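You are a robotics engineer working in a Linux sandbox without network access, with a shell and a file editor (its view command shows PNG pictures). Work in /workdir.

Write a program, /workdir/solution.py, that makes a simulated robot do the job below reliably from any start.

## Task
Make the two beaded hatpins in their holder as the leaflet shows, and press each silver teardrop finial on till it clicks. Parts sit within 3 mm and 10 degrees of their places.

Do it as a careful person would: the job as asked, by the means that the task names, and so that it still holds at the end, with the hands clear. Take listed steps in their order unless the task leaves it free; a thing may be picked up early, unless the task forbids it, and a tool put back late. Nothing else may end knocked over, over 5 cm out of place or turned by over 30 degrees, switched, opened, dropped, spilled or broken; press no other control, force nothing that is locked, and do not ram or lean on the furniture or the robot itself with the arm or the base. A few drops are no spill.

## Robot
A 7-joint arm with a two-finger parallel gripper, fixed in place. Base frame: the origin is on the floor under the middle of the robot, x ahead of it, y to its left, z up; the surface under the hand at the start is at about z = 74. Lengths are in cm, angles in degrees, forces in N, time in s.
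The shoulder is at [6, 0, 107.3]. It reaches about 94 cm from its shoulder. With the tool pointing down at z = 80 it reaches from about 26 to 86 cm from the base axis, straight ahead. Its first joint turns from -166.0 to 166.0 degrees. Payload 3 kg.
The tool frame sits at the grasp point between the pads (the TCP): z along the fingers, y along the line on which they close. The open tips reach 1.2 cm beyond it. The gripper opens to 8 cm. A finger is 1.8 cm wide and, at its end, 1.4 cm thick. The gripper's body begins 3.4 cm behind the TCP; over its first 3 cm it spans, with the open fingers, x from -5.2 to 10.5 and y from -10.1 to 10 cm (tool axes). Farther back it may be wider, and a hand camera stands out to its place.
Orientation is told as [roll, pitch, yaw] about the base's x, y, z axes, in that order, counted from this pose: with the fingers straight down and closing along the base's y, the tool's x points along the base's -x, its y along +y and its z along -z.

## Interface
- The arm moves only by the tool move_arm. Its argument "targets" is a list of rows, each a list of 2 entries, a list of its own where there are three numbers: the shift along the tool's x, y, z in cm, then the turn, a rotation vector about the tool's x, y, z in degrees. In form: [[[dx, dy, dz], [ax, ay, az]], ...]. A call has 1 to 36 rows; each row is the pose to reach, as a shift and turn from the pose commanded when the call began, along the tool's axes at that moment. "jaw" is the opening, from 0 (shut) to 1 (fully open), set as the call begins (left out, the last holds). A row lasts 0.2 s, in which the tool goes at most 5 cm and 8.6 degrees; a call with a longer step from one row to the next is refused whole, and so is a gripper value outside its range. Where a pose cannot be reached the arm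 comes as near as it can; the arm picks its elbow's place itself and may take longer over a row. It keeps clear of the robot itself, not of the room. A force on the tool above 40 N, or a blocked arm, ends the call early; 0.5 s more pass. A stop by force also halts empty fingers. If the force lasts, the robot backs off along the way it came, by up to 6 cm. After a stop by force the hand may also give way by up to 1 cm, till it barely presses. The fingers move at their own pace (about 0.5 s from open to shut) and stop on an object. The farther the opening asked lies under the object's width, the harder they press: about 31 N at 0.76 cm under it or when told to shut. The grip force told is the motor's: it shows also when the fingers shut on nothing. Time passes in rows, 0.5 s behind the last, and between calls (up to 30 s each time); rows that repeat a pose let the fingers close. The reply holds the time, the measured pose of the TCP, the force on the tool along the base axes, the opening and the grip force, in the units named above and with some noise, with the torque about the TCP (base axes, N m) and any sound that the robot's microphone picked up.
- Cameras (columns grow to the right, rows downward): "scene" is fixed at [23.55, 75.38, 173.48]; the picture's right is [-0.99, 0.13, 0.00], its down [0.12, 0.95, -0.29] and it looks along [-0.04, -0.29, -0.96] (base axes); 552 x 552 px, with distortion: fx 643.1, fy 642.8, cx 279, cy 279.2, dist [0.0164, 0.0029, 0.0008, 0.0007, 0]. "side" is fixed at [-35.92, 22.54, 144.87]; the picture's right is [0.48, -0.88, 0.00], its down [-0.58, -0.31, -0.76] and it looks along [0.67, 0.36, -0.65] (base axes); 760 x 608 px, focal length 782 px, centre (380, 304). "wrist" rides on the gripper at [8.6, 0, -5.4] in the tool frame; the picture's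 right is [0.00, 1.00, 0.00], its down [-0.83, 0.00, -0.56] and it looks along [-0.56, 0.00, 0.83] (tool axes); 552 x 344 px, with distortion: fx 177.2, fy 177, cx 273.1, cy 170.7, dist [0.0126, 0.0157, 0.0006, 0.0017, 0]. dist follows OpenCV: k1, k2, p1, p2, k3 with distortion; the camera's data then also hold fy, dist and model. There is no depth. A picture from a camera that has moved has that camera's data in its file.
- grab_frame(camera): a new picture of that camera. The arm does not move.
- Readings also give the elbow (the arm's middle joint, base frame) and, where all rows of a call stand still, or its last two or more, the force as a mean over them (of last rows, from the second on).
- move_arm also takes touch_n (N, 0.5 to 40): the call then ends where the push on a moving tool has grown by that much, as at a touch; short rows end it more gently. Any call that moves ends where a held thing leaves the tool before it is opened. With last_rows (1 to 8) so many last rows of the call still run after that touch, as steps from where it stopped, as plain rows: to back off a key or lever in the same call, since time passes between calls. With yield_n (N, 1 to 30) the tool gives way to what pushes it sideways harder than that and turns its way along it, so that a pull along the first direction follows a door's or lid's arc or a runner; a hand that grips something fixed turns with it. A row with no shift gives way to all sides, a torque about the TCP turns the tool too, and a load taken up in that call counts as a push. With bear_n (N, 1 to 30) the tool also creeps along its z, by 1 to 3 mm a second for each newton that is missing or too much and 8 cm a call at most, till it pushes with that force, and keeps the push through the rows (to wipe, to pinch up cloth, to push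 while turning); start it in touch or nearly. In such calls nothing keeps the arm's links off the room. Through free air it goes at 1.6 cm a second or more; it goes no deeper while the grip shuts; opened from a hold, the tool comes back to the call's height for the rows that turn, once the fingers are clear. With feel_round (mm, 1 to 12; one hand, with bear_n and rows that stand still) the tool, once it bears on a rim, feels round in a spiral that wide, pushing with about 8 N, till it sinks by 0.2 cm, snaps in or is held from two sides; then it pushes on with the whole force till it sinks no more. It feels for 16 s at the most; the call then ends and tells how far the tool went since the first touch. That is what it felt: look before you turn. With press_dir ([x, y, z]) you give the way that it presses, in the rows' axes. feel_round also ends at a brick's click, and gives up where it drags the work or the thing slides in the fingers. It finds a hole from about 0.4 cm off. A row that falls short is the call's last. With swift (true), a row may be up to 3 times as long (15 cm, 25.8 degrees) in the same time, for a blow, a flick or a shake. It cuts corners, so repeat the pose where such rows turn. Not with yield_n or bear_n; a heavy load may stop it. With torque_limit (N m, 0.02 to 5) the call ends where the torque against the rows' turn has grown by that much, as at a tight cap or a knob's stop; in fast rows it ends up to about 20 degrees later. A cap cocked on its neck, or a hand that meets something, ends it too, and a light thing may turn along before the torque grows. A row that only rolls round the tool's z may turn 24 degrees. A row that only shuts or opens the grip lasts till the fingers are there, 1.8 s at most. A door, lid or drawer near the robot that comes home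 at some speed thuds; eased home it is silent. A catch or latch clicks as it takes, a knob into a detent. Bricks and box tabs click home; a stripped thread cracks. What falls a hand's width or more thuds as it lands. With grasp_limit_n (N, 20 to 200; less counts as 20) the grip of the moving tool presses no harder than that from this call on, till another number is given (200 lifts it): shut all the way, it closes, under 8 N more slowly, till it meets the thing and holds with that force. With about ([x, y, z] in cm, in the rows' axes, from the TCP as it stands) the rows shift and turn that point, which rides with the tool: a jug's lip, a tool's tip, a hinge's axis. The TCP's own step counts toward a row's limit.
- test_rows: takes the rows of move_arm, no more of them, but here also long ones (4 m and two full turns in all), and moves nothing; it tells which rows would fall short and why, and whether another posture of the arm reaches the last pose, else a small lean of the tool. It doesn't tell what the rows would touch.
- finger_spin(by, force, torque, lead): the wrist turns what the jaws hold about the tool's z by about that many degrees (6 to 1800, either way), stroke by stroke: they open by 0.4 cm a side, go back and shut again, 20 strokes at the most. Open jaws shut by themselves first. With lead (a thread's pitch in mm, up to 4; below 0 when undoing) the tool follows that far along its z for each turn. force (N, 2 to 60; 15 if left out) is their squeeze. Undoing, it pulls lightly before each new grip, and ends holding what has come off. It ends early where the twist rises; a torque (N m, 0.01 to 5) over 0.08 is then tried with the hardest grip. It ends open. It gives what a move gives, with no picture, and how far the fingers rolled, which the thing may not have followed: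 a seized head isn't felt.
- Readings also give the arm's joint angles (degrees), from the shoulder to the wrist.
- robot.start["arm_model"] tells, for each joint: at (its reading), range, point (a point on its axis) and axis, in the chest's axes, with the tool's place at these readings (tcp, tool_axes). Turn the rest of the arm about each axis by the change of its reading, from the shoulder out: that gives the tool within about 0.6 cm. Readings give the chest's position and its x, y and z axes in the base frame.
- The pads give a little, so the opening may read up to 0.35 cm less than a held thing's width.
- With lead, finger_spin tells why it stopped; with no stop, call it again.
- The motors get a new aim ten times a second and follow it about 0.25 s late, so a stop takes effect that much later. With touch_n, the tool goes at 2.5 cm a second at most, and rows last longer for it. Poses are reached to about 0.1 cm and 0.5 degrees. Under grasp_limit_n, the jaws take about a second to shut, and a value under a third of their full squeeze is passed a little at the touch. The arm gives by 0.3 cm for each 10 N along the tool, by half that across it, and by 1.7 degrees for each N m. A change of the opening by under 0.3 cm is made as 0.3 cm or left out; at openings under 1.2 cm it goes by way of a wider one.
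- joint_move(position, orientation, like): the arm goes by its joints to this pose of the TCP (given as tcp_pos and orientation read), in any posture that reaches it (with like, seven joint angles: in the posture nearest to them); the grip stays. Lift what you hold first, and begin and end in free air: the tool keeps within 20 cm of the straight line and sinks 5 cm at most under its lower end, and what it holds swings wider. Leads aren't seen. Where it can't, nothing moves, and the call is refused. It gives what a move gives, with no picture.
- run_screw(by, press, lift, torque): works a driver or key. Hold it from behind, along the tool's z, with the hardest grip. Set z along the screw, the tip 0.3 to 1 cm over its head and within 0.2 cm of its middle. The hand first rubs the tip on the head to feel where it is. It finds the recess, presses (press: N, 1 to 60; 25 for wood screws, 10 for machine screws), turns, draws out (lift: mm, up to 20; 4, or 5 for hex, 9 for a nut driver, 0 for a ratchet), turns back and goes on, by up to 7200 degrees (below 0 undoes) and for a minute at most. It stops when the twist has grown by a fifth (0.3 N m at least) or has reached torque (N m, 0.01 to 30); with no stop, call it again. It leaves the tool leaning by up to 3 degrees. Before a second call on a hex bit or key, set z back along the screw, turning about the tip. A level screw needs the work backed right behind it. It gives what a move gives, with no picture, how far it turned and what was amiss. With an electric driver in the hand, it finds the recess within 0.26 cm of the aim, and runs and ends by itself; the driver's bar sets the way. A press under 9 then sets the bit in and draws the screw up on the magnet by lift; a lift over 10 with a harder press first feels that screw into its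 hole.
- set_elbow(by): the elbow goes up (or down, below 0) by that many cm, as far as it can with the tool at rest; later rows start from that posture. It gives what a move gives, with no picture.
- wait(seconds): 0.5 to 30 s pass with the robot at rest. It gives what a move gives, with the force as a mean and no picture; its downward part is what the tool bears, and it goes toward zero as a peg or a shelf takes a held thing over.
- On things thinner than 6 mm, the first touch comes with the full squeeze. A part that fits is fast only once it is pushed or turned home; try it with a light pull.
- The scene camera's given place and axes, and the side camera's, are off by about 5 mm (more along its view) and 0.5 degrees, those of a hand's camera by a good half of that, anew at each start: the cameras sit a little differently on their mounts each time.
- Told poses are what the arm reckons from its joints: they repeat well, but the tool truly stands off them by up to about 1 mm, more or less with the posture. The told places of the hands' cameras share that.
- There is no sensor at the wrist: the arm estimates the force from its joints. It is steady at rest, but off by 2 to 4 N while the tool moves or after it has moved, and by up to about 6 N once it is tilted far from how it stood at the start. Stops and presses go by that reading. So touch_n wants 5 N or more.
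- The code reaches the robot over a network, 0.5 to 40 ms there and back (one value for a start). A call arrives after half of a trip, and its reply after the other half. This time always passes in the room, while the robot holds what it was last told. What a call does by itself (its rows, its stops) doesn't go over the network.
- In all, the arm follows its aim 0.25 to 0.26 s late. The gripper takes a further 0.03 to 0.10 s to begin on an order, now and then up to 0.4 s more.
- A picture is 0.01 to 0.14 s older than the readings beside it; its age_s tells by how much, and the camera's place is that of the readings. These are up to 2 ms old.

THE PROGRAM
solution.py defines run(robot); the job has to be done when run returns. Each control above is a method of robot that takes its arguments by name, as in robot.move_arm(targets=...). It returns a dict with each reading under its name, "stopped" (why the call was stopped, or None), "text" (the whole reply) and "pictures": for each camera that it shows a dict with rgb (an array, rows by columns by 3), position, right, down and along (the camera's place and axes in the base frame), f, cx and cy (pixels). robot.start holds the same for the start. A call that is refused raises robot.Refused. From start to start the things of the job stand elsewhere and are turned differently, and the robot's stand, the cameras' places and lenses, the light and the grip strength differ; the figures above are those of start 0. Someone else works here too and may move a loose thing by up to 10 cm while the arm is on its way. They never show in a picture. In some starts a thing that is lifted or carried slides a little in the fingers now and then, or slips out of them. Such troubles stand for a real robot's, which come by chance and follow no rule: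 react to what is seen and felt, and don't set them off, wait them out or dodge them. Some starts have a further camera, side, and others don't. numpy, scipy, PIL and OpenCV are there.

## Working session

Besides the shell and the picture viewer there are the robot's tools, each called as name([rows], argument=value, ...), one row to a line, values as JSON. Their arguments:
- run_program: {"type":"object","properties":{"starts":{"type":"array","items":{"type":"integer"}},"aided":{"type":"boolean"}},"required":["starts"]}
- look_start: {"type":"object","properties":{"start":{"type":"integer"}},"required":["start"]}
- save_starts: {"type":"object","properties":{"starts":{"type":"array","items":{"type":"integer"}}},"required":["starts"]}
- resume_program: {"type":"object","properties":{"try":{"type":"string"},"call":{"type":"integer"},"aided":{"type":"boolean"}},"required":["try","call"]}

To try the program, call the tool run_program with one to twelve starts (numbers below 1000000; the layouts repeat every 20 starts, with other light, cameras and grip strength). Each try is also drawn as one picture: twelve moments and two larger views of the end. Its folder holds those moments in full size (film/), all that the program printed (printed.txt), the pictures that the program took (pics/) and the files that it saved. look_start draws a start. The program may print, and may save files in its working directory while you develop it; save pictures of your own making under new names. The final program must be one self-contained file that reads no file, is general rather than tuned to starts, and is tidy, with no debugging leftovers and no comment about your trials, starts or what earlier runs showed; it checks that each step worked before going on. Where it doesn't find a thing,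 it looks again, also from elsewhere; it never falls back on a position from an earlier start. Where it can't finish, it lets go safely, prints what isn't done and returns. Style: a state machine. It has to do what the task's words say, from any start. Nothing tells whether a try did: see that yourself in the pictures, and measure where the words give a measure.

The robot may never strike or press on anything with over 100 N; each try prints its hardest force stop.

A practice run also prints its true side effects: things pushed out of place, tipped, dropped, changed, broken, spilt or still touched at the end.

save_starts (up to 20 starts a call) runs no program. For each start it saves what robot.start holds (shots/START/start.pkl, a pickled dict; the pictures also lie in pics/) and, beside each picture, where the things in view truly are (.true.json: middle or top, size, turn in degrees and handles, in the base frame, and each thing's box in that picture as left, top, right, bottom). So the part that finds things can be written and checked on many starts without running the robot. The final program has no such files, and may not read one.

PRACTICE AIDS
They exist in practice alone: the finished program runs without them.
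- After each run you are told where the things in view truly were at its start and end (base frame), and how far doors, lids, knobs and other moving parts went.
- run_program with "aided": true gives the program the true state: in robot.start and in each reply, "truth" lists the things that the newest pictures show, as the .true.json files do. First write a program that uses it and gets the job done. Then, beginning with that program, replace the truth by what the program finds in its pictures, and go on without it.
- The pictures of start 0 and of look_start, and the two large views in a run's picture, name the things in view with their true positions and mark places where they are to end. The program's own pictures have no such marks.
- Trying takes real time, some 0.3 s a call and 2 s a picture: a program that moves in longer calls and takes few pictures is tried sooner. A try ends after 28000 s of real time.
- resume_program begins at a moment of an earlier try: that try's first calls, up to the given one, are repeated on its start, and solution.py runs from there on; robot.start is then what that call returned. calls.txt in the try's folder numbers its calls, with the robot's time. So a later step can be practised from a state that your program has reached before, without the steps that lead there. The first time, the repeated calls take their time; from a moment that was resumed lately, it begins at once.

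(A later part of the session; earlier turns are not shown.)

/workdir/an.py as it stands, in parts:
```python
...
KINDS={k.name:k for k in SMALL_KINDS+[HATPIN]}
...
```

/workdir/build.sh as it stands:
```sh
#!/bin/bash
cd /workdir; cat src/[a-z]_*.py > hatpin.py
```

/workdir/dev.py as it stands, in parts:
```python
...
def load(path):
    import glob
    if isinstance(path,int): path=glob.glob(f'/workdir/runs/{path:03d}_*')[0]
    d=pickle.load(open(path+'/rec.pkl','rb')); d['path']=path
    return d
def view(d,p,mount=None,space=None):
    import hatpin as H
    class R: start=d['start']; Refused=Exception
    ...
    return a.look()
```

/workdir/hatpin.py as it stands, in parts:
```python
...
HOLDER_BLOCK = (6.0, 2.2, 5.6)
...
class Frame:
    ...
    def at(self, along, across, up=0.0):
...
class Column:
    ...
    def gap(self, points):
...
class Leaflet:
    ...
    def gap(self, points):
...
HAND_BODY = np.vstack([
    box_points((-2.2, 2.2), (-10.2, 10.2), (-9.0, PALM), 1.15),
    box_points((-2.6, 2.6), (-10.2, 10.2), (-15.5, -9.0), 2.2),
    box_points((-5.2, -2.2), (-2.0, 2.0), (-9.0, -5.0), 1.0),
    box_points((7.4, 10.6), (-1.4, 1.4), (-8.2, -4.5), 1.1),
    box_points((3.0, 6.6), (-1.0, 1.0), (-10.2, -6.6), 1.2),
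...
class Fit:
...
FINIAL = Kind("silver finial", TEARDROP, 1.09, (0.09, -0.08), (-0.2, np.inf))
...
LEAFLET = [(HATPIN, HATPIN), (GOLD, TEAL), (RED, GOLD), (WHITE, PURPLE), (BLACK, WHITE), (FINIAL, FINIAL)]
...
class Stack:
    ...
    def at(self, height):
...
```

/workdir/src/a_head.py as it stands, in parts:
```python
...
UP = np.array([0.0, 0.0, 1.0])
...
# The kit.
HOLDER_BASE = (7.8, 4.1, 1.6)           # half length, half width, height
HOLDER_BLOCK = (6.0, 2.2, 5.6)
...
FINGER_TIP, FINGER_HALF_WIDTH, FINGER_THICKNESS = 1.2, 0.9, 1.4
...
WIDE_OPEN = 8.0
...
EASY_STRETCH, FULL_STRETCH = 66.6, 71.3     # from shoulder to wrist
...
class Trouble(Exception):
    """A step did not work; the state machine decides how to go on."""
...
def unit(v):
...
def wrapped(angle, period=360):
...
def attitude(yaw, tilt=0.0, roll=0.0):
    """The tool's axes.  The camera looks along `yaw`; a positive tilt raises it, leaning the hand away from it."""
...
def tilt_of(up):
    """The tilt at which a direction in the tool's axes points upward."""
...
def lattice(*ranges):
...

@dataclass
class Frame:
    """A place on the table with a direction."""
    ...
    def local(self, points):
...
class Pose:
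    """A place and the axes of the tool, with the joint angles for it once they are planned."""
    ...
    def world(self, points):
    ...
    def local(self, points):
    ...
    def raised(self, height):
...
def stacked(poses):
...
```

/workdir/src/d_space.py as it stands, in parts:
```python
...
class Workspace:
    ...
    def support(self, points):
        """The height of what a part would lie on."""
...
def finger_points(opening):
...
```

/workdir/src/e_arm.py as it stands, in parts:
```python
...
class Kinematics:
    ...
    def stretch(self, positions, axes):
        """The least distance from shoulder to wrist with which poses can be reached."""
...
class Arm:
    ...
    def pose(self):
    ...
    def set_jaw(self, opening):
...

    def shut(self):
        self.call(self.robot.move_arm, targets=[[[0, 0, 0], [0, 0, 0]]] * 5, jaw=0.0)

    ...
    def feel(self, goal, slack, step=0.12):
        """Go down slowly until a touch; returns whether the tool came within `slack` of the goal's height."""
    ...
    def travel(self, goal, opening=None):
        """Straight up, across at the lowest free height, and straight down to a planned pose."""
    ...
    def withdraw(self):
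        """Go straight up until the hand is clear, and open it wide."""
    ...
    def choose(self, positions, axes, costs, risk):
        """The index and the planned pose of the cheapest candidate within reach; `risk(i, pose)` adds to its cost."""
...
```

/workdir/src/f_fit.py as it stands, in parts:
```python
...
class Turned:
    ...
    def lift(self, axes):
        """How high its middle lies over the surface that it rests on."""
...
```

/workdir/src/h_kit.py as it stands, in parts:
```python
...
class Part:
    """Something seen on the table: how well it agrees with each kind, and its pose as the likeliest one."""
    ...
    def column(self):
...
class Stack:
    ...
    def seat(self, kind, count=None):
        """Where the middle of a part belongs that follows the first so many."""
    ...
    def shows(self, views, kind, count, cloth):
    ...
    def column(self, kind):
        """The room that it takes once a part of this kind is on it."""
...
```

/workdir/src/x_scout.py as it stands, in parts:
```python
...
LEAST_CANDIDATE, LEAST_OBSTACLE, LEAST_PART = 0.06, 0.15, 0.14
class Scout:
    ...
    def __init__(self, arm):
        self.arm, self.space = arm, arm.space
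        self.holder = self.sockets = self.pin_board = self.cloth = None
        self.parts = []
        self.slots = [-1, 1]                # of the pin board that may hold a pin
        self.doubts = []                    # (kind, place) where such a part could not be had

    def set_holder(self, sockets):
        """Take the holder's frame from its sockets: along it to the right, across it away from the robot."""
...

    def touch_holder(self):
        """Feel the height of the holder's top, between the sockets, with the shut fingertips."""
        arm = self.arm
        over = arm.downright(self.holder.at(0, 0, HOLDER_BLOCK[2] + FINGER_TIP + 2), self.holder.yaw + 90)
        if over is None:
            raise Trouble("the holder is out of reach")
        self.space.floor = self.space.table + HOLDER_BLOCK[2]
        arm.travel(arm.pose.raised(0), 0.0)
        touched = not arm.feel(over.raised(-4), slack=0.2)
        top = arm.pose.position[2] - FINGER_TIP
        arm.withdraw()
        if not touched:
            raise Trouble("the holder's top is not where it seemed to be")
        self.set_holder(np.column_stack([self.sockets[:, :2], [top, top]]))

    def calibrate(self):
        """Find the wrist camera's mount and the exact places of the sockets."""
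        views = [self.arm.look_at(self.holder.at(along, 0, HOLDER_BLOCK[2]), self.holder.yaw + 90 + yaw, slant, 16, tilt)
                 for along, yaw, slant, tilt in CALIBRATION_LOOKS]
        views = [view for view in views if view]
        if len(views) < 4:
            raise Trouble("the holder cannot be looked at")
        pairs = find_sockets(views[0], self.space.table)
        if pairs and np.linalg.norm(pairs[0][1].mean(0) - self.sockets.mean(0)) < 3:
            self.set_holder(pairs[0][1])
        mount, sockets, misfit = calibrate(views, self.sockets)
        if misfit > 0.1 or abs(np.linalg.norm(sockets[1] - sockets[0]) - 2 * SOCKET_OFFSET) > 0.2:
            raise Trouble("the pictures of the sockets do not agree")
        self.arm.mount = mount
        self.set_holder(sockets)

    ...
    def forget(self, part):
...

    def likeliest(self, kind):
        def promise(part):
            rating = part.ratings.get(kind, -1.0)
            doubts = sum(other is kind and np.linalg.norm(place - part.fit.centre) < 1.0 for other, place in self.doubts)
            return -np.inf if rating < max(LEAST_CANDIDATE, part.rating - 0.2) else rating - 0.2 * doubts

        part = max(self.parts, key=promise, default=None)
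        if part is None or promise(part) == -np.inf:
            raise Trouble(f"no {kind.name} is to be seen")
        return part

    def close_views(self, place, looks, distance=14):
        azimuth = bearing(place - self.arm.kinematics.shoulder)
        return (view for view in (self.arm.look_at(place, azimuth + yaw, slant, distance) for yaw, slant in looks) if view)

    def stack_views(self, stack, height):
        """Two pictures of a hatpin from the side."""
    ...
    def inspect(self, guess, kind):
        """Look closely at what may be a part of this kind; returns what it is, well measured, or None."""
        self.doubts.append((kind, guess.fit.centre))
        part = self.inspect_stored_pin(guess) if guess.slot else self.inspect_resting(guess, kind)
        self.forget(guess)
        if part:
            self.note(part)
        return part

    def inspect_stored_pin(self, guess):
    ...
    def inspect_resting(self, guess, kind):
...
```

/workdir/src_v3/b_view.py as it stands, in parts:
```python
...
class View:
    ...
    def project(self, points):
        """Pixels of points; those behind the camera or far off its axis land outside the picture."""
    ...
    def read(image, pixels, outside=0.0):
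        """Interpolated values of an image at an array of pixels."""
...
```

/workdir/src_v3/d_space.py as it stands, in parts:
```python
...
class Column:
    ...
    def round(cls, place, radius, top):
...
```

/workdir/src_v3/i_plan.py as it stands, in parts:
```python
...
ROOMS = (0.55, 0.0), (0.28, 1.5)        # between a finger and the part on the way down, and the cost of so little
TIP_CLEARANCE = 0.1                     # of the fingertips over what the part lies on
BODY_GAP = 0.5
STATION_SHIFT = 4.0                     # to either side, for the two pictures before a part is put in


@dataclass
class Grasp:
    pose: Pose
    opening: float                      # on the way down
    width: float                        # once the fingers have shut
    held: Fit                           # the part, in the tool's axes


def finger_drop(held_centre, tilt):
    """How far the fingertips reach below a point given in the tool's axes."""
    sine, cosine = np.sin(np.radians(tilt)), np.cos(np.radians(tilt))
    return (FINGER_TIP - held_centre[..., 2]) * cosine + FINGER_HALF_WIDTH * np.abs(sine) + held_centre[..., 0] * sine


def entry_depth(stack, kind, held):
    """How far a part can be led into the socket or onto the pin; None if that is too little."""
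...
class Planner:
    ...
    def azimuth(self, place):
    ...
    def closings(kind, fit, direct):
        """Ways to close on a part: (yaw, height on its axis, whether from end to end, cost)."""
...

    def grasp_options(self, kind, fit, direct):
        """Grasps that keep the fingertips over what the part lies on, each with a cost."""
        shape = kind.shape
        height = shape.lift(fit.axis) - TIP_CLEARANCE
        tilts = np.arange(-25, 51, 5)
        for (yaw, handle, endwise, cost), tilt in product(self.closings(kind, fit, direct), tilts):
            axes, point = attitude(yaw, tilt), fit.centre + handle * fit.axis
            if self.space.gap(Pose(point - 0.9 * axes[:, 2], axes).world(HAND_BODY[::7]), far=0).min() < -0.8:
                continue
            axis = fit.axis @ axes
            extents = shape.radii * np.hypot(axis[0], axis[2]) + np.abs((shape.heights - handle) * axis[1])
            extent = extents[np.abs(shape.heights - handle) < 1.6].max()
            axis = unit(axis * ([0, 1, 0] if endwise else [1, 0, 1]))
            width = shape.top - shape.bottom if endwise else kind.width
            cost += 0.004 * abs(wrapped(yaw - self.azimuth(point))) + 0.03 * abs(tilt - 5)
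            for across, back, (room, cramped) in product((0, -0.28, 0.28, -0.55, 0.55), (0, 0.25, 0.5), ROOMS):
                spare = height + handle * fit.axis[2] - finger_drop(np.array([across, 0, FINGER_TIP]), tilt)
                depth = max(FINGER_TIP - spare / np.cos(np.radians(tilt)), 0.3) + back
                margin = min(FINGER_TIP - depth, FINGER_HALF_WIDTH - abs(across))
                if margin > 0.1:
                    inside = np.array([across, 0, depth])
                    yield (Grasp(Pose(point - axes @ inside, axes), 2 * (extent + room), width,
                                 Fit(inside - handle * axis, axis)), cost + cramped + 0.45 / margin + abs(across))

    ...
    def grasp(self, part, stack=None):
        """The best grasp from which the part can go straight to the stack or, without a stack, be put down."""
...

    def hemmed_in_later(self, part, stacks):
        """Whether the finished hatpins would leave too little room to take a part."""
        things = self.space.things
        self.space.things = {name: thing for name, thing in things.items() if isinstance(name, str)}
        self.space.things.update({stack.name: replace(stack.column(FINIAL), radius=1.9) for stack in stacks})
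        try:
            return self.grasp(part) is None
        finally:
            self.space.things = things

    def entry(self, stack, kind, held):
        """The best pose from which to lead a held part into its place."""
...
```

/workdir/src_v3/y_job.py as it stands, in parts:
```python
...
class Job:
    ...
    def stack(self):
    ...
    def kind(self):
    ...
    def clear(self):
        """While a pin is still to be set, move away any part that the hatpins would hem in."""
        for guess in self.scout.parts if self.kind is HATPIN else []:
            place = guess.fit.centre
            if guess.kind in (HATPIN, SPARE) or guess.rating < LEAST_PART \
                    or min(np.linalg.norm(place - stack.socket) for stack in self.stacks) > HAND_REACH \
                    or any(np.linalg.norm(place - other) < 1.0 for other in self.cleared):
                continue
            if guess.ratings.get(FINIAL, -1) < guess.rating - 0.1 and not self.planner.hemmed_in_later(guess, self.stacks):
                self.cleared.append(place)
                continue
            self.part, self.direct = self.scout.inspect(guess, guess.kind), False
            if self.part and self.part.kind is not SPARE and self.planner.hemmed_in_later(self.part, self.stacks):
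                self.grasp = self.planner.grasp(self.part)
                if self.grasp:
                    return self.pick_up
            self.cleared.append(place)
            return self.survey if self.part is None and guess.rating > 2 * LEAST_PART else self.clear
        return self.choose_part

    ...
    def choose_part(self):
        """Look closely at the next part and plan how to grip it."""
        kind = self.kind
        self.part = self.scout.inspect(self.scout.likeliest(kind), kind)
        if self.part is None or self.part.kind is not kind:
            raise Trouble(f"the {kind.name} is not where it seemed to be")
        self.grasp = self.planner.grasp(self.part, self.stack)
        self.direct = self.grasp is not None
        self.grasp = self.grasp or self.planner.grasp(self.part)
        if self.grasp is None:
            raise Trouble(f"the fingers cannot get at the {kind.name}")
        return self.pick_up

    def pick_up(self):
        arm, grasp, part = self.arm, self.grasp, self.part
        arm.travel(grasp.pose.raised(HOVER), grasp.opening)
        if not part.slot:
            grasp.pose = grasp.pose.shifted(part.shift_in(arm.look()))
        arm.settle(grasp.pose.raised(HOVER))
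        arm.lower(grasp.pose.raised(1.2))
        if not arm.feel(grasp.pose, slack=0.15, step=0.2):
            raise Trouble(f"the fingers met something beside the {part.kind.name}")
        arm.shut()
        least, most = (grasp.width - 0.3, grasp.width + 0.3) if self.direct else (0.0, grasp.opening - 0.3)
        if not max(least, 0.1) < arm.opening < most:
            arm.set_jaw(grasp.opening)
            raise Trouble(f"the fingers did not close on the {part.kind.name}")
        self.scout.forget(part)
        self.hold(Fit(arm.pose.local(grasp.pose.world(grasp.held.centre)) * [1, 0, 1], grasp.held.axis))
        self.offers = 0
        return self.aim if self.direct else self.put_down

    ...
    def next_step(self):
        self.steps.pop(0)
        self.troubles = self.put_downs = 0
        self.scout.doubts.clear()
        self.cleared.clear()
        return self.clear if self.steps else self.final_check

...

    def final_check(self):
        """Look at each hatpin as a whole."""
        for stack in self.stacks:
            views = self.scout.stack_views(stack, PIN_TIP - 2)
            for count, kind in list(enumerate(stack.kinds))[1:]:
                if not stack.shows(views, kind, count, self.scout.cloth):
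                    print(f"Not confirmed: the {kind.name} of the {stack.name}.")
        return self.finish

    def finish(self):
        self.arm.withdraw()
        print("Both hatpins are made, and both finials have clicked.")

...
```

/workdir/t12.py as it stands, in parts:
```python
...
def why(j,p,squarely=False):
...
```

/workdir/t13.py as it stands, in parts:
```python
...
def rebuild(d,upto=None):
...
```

```bash
cd /workdir; python3 - <<'E'
def sub(f,a,b,n=1):
    s=open('src/'+f).read(); assert s.count(a)>=1,(f,a); open('src/'+f,'w').write(s.replace(a,b) if n==0 else s.replace(a,b,n))
s=open('src/x_scout.py').read()
a=s.index('    def touch_holder'); b=s.index('    def calibrate(self)')
s=s[:a]+'''    def touch_holder(self):
        """Feel the height of the holder's top, between the sockets, with the shut fingertips."""
        arm, tilts = self.arm, np.array([10, 0, -10])
        near = [Pose(self.holder.at(0, 0, HOLDER_BLOCK[2] + finger_drop(np.zeros(3), tilt) + 2),
                     attitude(self.holder.yaw + 90, tilt)) for tilt in tilts]
        chosen = arm.choose(*stacked(near), -0.2 * tilts, lambda i, pose: 0.0)
        if chosen is None:
            raise Trouble("the holder is out of reach")
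        arm.travel(chosen[1], 0.0)
        touched = not arm.feel(chosen[1].raised(-4), slack=0.2)
        top = arm.pose.position[2] - finger_drop(np.zeros(3), tilts[chosen[0]])
        arm.withdraw()
        if not touched:
            raise Trouble("the holder's top is not where it seemed to be")
        self.set_holder(np.column_stack([self.sockets[:, :2], [top, top]]))

'''+s[b:]
s=s.replace('''        self.doubts = []                    # (kind, place) where such a part could not be had
''','''        self.verdicts = []                  # (kind, place, credit): what close looks for such a part have shown
''')
a=s.index('    def likeliest'); b=s.index('    def close_views')
s=s[:a]+'''    def promise(self, part, kind):
        """How likely a sighting is a part of this kind."""
        rating = part.ratings.get(kind, -1.0)
        if rating < max(LEAST_CANDIDATE, part.rating - 0.2):
            return -np.inf
        return rating + sum(credit for other, place, credit in self.verdicts
                            if other is kind and np.linalg.norm(place - part.fit.centre) < 1.0)

    def find(self, kind):
        """A part of this kind, well measured."""
        for guess in sorted(self.parts, key=lambda part: -self.promise(part, kind))[:3]:
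            if self.promise(guess, kind) == -np.inf or guess not in self.parts:
                continue
            part = self.inspect(guess, kind)
            if part and part.kind is kind:
                return part
            if guess.rating > 2 * LEAST_PART and part is None:
                raise Trouble(f"the {kind.name} has gone from its place")
        raise Trouble(f"no {kind.name} is to be seen")

'''+s[b:]
s=s.replace('''        self.doubts.append((kind, guess.fit.centre))
        part = self.inspect_stored_pin(guess) if guess.slot else self.inspect_resting(guess, kind)
        self.forget(guess)
''','''        part = self.inspect_stored_pin(guess) if guess.slot else self.inspect_resting(guess, kind)
        self.verdicts.append((kind, guess.fit.centre, 0.1 if part and part.kind is kind else -0.2))
        self.forget(guess)
''')
open('src/x_scout.py','w').write(s)
sub('y_job.py','''        self.part = self.scout.inspect(self.scout.likeliest(kind), kind)
        if self.part is None or self.part.kind is not kind:
            raise Trouble(f"the {kind.name} is not where it seemed to be")
''','''        self.part = self.scout.find(kind)
''')
sub('y_job.py','''        if self.grasp is None:
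            raise Trouble(f"the fingers cannot get at''','''        if self.grasp is None:
            self.scout.verdicts.append((kind, self.part.fit.centre, -0.15))
            raise Trouble(f"the fingers cannot get at''')
sub('y_job.py','        self.scout.doubts.clear()\n','')
sub('y_job.py','''    def calibrate(self):
        self.scout.calibrate()''','''    def calibrate(self):
        self.scout.touch_holder()
        self.scout.calibrate()''')
E
./build.sh; python3 - <<'E'
import sys; sys.path.insert(0,'/workdir')
from t13 import *
from t12 import why
# the hard cases as they stand
for run,i in (('012_start8',46),('012_start7',30)):
    d=dev.load(glob.glob('runs/'+run)[0]); j=rebuild(d,i); print(run,j.part.fit, j.planner.grasp(j.part)); why(j,j.part)
    print(j.scout.holder.local(j.space.things['leaflet'].frame.origin), j.space.things['leaflet'].frame.yaw-j.scout.holder.yaw)
E
```

```text
012_start8 Fit(centre=array([17.42, 59.83, 75.49]), axis=array([0., 0., 1.]), score=0.3364313840866089, lead=0.1320306658744812) None
    gold fluted bead [-7.  -3.6  1.7] axis -90 Counter({(0, 'holder'): 183, (0, 'holder base'): 119})
       3 []
       2 []
       1 []
[ 0.4  13.36  0.  ] 1.02
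012_start7 Fit(centre=array([25.91, 76.8 , 75.  ]), axis=array([0., 0., 1.]), score=0.49506688117980957, lead=0.2572469711303711) Grasp(pose=Pose(position=array([26.12, 76.29, 75.8 ]), axes=array([[ 0.38, -0.92,  0.  ],
       [-0.92, -0.38,  0.  ],
       [ 0.  ,  0.  , -1.  ]]), joints=array([ 75.13,  73.4 ,   0.16,  46.4 ,  -0.19,  60.2 , -37.21])), opening=np.float64(3.24), width=2.07, held=Fit(centre=array([-0.55,  0.  ,  0.8 ]), axis=array([ 0.,  0., -1.]), score=0.0, lead=inf))
    red faceted bead [-3.5  8.2  1. ] axis -90 Counter({(1, 'holder'): 54, (1, 'leaflet'): 36, (1, 'left hatpin'): 15, (1, 'right hatpin'): 5, (2, 'far'): 3})
       3 []
       2 [((-23, 10), (np.float64(-75.2), 'far')), ((-23, 15), (np.float64(-76.3), 'far')), ((-23, 20), (np.float64(-78.2), 'far'))]
       1 [((-23, 0), (0.5, 'left hatpin')), ((-23, 5), (0.5, 'left hatpin')), ((-150, 10), (0.4, 'holder')), ((-143, 10), (0.4, 'holder')), ((-23, 25), (0.3, 'leaflet')), ((-143, 5), (0.3, 'leaflet'))]
[ 1. 13.  0.] -1.18
```

```bash
cd /workdir; python3 - <<'E'
from t13 import *
d=dev.load(glob.glob('runs/012_start8')[0]); j=rebuild(d,46); h=j.scout.holder
P=[p for p in d['pics'] if p['tag']==46]; print([t for t in P[0]['truth'] if t['name'] in('fluted bead','hatpin holder')])
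ims=[]
for p in P+[p for p in d['pics'] if p['tag']==1][1:2]:
    v=dev.view(d,p); im=cv2.resize(v.picture['rgb'][...,::-1],None,fx=4,fy=4,interpolation=cv2.INTER_CUBIC); im=(255*(im/255.)**.6).astype(np.uint8)
    for z,c in ((1.6,(0,0,255)),(1.2,(0,255,0))):
        for a,b in lattice([-7.8,7.8],[-4.1,4.1]):
            q=v.project(h.at(a,b,z+.2))*4+1.5; cv2.circle(im,tuple(int(x) for x in q),2,c,-1)
    q=(v.project(h.at(-5.5,-2.5,1.5))*4).astype(int); x=np.clip(q[0]-230,0,im.shape[1]-460); y=np.clip(q[1]-200,0,im.shape[0]-400)
    ims.append(im[y:y+400,x:x+460])
cv2.imwrite('v/a.png',np.vstack([np.hstack(ims[:2]),np.hstack(ims[2:4])]))
E
```

```text
[{'name': 'fluted bead', 'centre': [17.5, 59.8, 75.6], 'size': [1.5, 1.5, 0.9], 'yaw': -113.0, 'tilt': 180, 'foot_top_z': [75.2, 76.1]}, {'name': 'fluted bead', 'centre': [21.0, 63.5, 80.9], 'size': [1.5, 1.5, 0.9], 'yaw': 19.0, 'tilt': 180, 'foot_top_z': [80.5, 81.4]}, {'name': 'hatpin holder', 'centre': [24.5, 63.5, 76.8], 'size': [15.6, 8.2, 5.6], 'yaw': 0.0, 'tilt': 0, 'foot_top_z': [74.0, 79.6]}]
```

View /workdir/v/a.png

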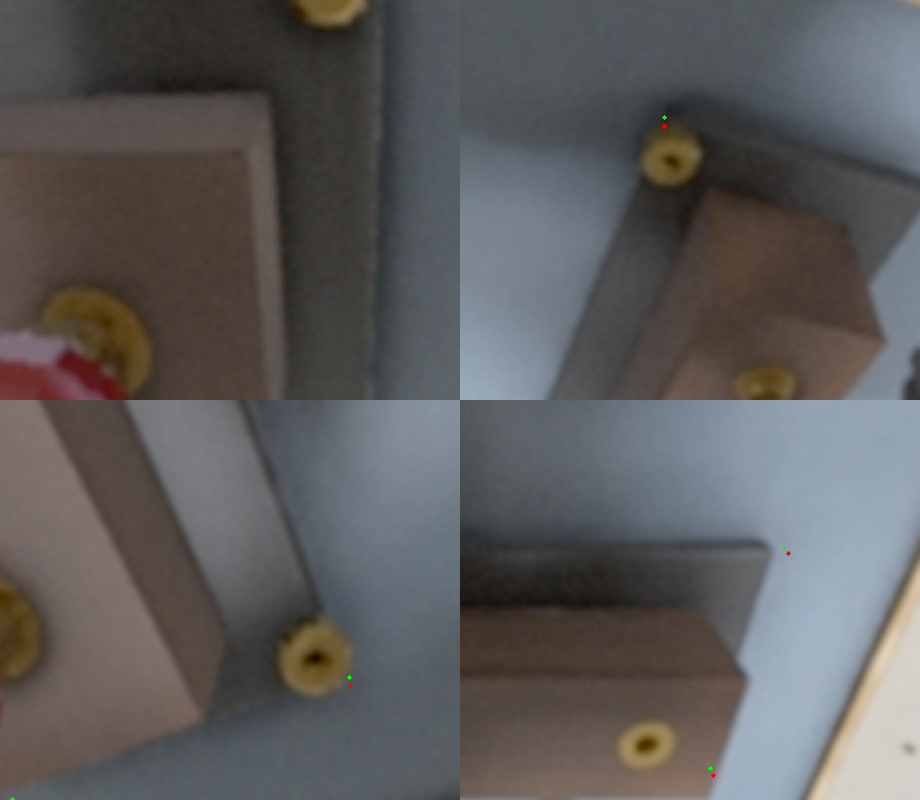

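```bash
cd /workdir; python3 - <<'E'
def sub(f,a,b,n=1):
    s=open('src/'+f).read(); assert s.count(a)>=1,(f,a); open('src/'+f,'w').write(s.replace(a,b) if n==0 else s.replace(a,b,n))
sub('a_head.py','HOLDER_BASE = (7.8, 4.1, 1.6) ','HOLDER_BASE = (7.8, 4.1, 1.2) ')
s=open('src/i_plan.py').read()
a=s.index('ROOMS ='); b=s.index('@dataclass\nclass Grasp')
s=s[:a]+'''TIP_CLEARANCE = 0.1                     # of the fingertips over what the part lies on
BODY_GAP = 0.5
STATION_SHIFT = 4.0                     # to either side, for the two pictures before a part is put in


@dataclass
class Margins:
    """How much room a grasp has to leave, and which grasps are considered."""
    body: float                         # round the gripper's body
    finger: float                       # round the fingers
    rooms: tuple                        # between a finger and the part on the way down, each with its cost
    tilts: range
    asides: tuple = (0.0,)              # of the part from the hand's middle; the shutting fingers push it there


ROOMY = Margins(BODY_GAP, 0.15, ((0.55, 0.0), (0.28, 1.5)), range(-25, 51, 5))
TIGHT = Margins(0.25, 0.04, ((0.45, 0.0), (0.2, 1.5)), range(-30, 66, 5), (0.0, -1.3, 1.3, -2.6, 2.6))


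'''+s[b:]
a=s.index('    def grasp_options'); b=s.index('    def hemmed_in_later')
s=s[:a]+'''    def grasp_options(self, kind, fit, direct, margins):
        """Grasps that keep the fingertips over what the part lies on, each with a cost."""
        shape = kind.shape
        height = shape.lift(fit.axis) - TIP_CLEARANCE
        for (yaw, handle, endwise, cost), tilt, aside in product(self.closings(kind, fit, direct), margins.tilts,
                                                                 margins.asides):
            axes, point = attitude(yaw, tilt), fit.centre + handle * fit.axis
            rough = Pose(point - axes @ [0, aside, 0.9], axes)
            if self.arm.kinematics.stretch(rough.position, axes) > FULL_STRETCH + 0.8 \\
                    or self.space.gap(rough.world(HAND_BODY[::7]), far=0).min() < -0.8:
                continue
            axis = fit.axis @ axes
            extents = shape.radii * np.hypot(axis[0], axis[2]) + np.abs((shape.heights - handle) * axis[1])
            extent = extents[np.abs(shape.heights - handle) < 1.6].max() + abs(aside)
            axis = unit(axis * ([0, 1, 0] if endwise else [1, 0, 1]))
            width = shape.top - shape.bottom if endwise else kind.width
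            cost += 0.004 * abs(wrapped(yaw - self.azimuth(point))) + 0.03 * abs(tilt - 5) + 0.8 * abs(aside)
            for across, back, (room, cramped) in product((0, -0.28, 0.28, -0.55, 0.55), (0, 0.25, 0.5), margins.rooms):
                spare = height + handle * fit.axis[2] - finger_drop(np.array([across, 0, FINGER_TIP]), tilt)
                depth = max(FINGER_TIP - spare / np.cos(np.radians(tilt)), 0.3) + back
                margin = min(FINGER_TIP - depth, FINGER_HALF_WIDTH - abs(across))
                if margin > 0.1 and 2 * (extent + room) < WIDE_OPEN:
                    held = Fit(np.array([across, 0, depth]) - handle * axis, axis)
                    yield (Grasp(Pose(point - axes @ [across, aside, depth], axes), 2 * (extent + room), width, held),
                           cost + cramped + 0.45 / margin + abs(across))

    def finger_risk(self, grasp, part, least_gap):
        """A cost for the fingers coming near to other things as they shut."""
        widths = np.linspace(grasp.opening, grasp.width, 2 + int((grasp.opening - grasp.width) / 2.8))
        points = grasp.pose.world(np.vstack([finger_points(round(width, 1)) for width in widths]))
        if self.space.gap(points, [part], 0.5).min() < min(least_gap, TIP_CLEARANCE / 2):
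            return np.inf
        aside = self.space.gap(points + 0.5 * UP, [part], 0.55).min()
        return np.inf if aside < least_gap else 6 * (0.55 - aside)

    def grasp(self, part, stack=None, margins=ROOMY):
        """The best grasp from which the part can go straight to the stack or, without a stack, be put down."""
        kind, options, placeable = part.kind, [], {}
        for grasp, cost in self.grasp_options(kind, part.fit, stack is not None, margins):
            if stack:
                if kind.shape.two_sided and tilt_of(grasp.held.axis) > 50:
                    grasp.held.axis = -grasp.held.axis
                tilt = tilt_of(grasp.held.axis)
                if not -85 < tilt < 95 or entry_depth(stack, kind, grasp.held) is None:
                    continue
                cost += 0.03 * max(-tilt - 50, 0) + 3.0 * (tilt > 50)
            options.append((grasp, cost))

        def risk(i, pose):
            grasp = options[i][0]
            cost = self.finger_risk(grasp, part, margins.finger)
            if cost < np.inf:
                cost += self.arm.risk(pose.world(HAND_BODY), margins.body, [part])
            if cost < np.inf and stack:
                key = round(tilt_of(grasp.held.axis) / 5), round(np.linalg.norm(grasp.held.centre) / 2)
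                if key not in placeable:
                    placeable[key] = self.entry(stack, kind, grasp.held) is not None
                cost += 0 if placeable[key] else np.inf
            return cost

        chosen = options and self.arm.choose(*stacked([grasp.pose for grasp, _ in options]),
                                             np.array([cost for _, cost in options]), risk)
        return replace(options[chosen[0]][0], pose=chosen[1]) if chosen else None

    def any_grasp(self, part):
        """A grasp with which the part can be moved, with little room if need be."""
        return self.grasp(part) or self.grasp(part, margins=TIGHT)

'''+s[b:]
s=s.replace("replace(stack.column(FINIAL), radius=1.9)","replace(stack.column(FINIAL), radius=1.9, tip_radius=1.9)")
open('src/i_plan.py','w').write(s)
sub('y_job.py','self.grasp = self.planner.grasp(self.part)\n','self.grasp = self.planner.any_grasp(self.part)\n')
sub('y_job.py','self.grasp or self.planner.grasp(self.part)','self.grasp or self.planner.any_grasp(self.part)')
sub('e_arm.py','''    def shut(self):
''','''    def shut(self, width):
        """Shut the fingers on a part of about this width, little by little while they are far from it."""
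        for opening in np.arange(self.opening - 0.6, width + 0.8, -0.6):
            self.set_jaw(opening)
''')
sub('y_job.py','arm.shut()','arm.shut(grasp.width)')
sub('y_job.py','(0.0, grasp.opening - 0.3)','(0.0, min(grasp.opening - 0.2, grasp.width + 1.1))')
E
./build.sh; cat > t14.py <<'E'
# map of dead zones round the holder
from t13 import *
import time
d=dev.load(glob.glob('runs/'+sys.argv[1])[0]); j=rebuild(d); h=j.scout.holder
for s,ks in zip(j.stacks,zip(*LEAFLET)): s.kinds=list(ks[:4]); j.space.things[s.name]=s.column(ks[4])
print('leaflet',h.local(j.space.things['leaflet'].frame.origin),'block',h.local(j.space.things['pin block'].frame.origin),'bead',h.local(j.space.things['bead board'].frame.origin))
k=KINDS[sys.argv[2]]; us=np.arange(-12,27,2.5)
print('   ',' '.join(f'{u:3.0f}' for u in us))
for v in (11,9,7,5.3,3.2,0,-3.2,-5.3):
    row=[]
    for u in us:
        c=h.at(u,v); c[2]=j.space.support(c)+k.shape.lift(UP)
        if j.space.gap(c+[0,0,.1],far=1)<k.shape.radius*.7: row.append('  #'); continue
        p=Part({k:1.},Fit(c,UP)); g=j.planner.grasp(p); r='.'
        if g is None:
            g=j.planner.grasp(p,margins=TIGHT); r='X' if g is None else 'a' if abs(g.pose.local(c)[1])>.1 else 't'
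        row.append('  '+r)
    print(f'{v:3.0f}',' '.join(row),flush=True)
E
(time python3 t14.py 012_start8 'glass pearl' > v/m1.txt) 2>&1 | grep real & (time python3 t14.py 012_start2 'glass pearl' > v/m2.txt) 2>&1 | grep real; wait; cat v/m1.txt v/m2.txt
```

```text
real	4m48.779s
real	5m35.563s
leaflet [ 0.4  13.36  0.  ] block [23.14  4.7   0.  ] bead [-20.   -1.6   0. ]
    -12 -10  -7  -4  -2   0   3   6   8  10  13  16  18  20  23  26
 11   .   .   .   .   t   .   t   .   .   .   .   .   #   .   .   a
  9   .   .   .   .   .   .   t   .   .   .   .   .   .   .   #   t
  7   #   .   .   a   .   .   .   .   .   .   .   .   a   #   X   .
  5   #   .   .   a   .   .   a   a   .   .   .   .   #   #   #   #
  3   #   .   .   a   a   .   a   a   #   .   .   #   .   .   #   #
  0   #   .   a   #   #   #   #   #   #   .   .   .   .   .   .   .
 -3   #   .   .   a   a   .   a   .   #   .   .   .   .   .   .   .
 -5   #   .   .   .   .   .   .   .   .   .   .   .   #   .   .   .
leaflet [-5.2  13.64  0.  ] block [22.31  5.89  0.  ] bead [-20.   -1.6   0. ]
    -12 -10  -7  -4  -2   0   3   6   8  10  13  16  18  20  23  26
 11   .   .   .   .   t   .   t   .   .   .   .   .   .   .   .   .
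  9   .   .   .   .   .   .   .   .   .   .   .   #   .   .   .   .
  7   #   .   .   .   .   .   .   .   .   .   .   #   #   #   #   #
  5   #   .   .   a   .   .   a   a   .   .   .   #   #   #   #   #
  3   #   .   .   a   a   .   a   a   #   .   .   #   .   .   .   .
  0   #   .   a   #   #   #   #   #   #   .   .   #   .   .   .   .
 -3   #   .   .   a   a   .   a   .   #   .   .   #   .   .   .   .
 -5   #   .   .   .   .   .   .   .   .   .   .   #   #   #   #   #
```

```bash
cd /workdir; python3 - <<'E'
def sub(f,a,b,n=1):
    s=open('src/'+f).read(); assert s.count(a)>=1,(f,a); open('src/'+f,'w').write(s.replace(a,b) if n==0 else s.replace(a,b,n))
sub('y_job.py','slack=0.15, step=0.2','slack=0.2, step=0.2')
s=open('src/y_job.py').read()
a=s.index('    def final_check'); b=s.index('    def finish')
s=s[:a]+'''    def final_check(self):
        """See that both hatpins still stand with their finials on, which keep the beads from leaving."""
        for stack in self.stacks:
            if not stack.shows(self.scout.stack_views(stack, stack.seat(FINIAL)), FINIAL, None, self.scout.cloth):
                raise Trouble(f"the finial of the {stack.name} is no longer to be seen")
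        return self.finish

'''+s[b:]
open('src/y_job.py','w').write(s)
E
./build.sh; python3 -c "import hatpin"
```

```text
(no output)
```

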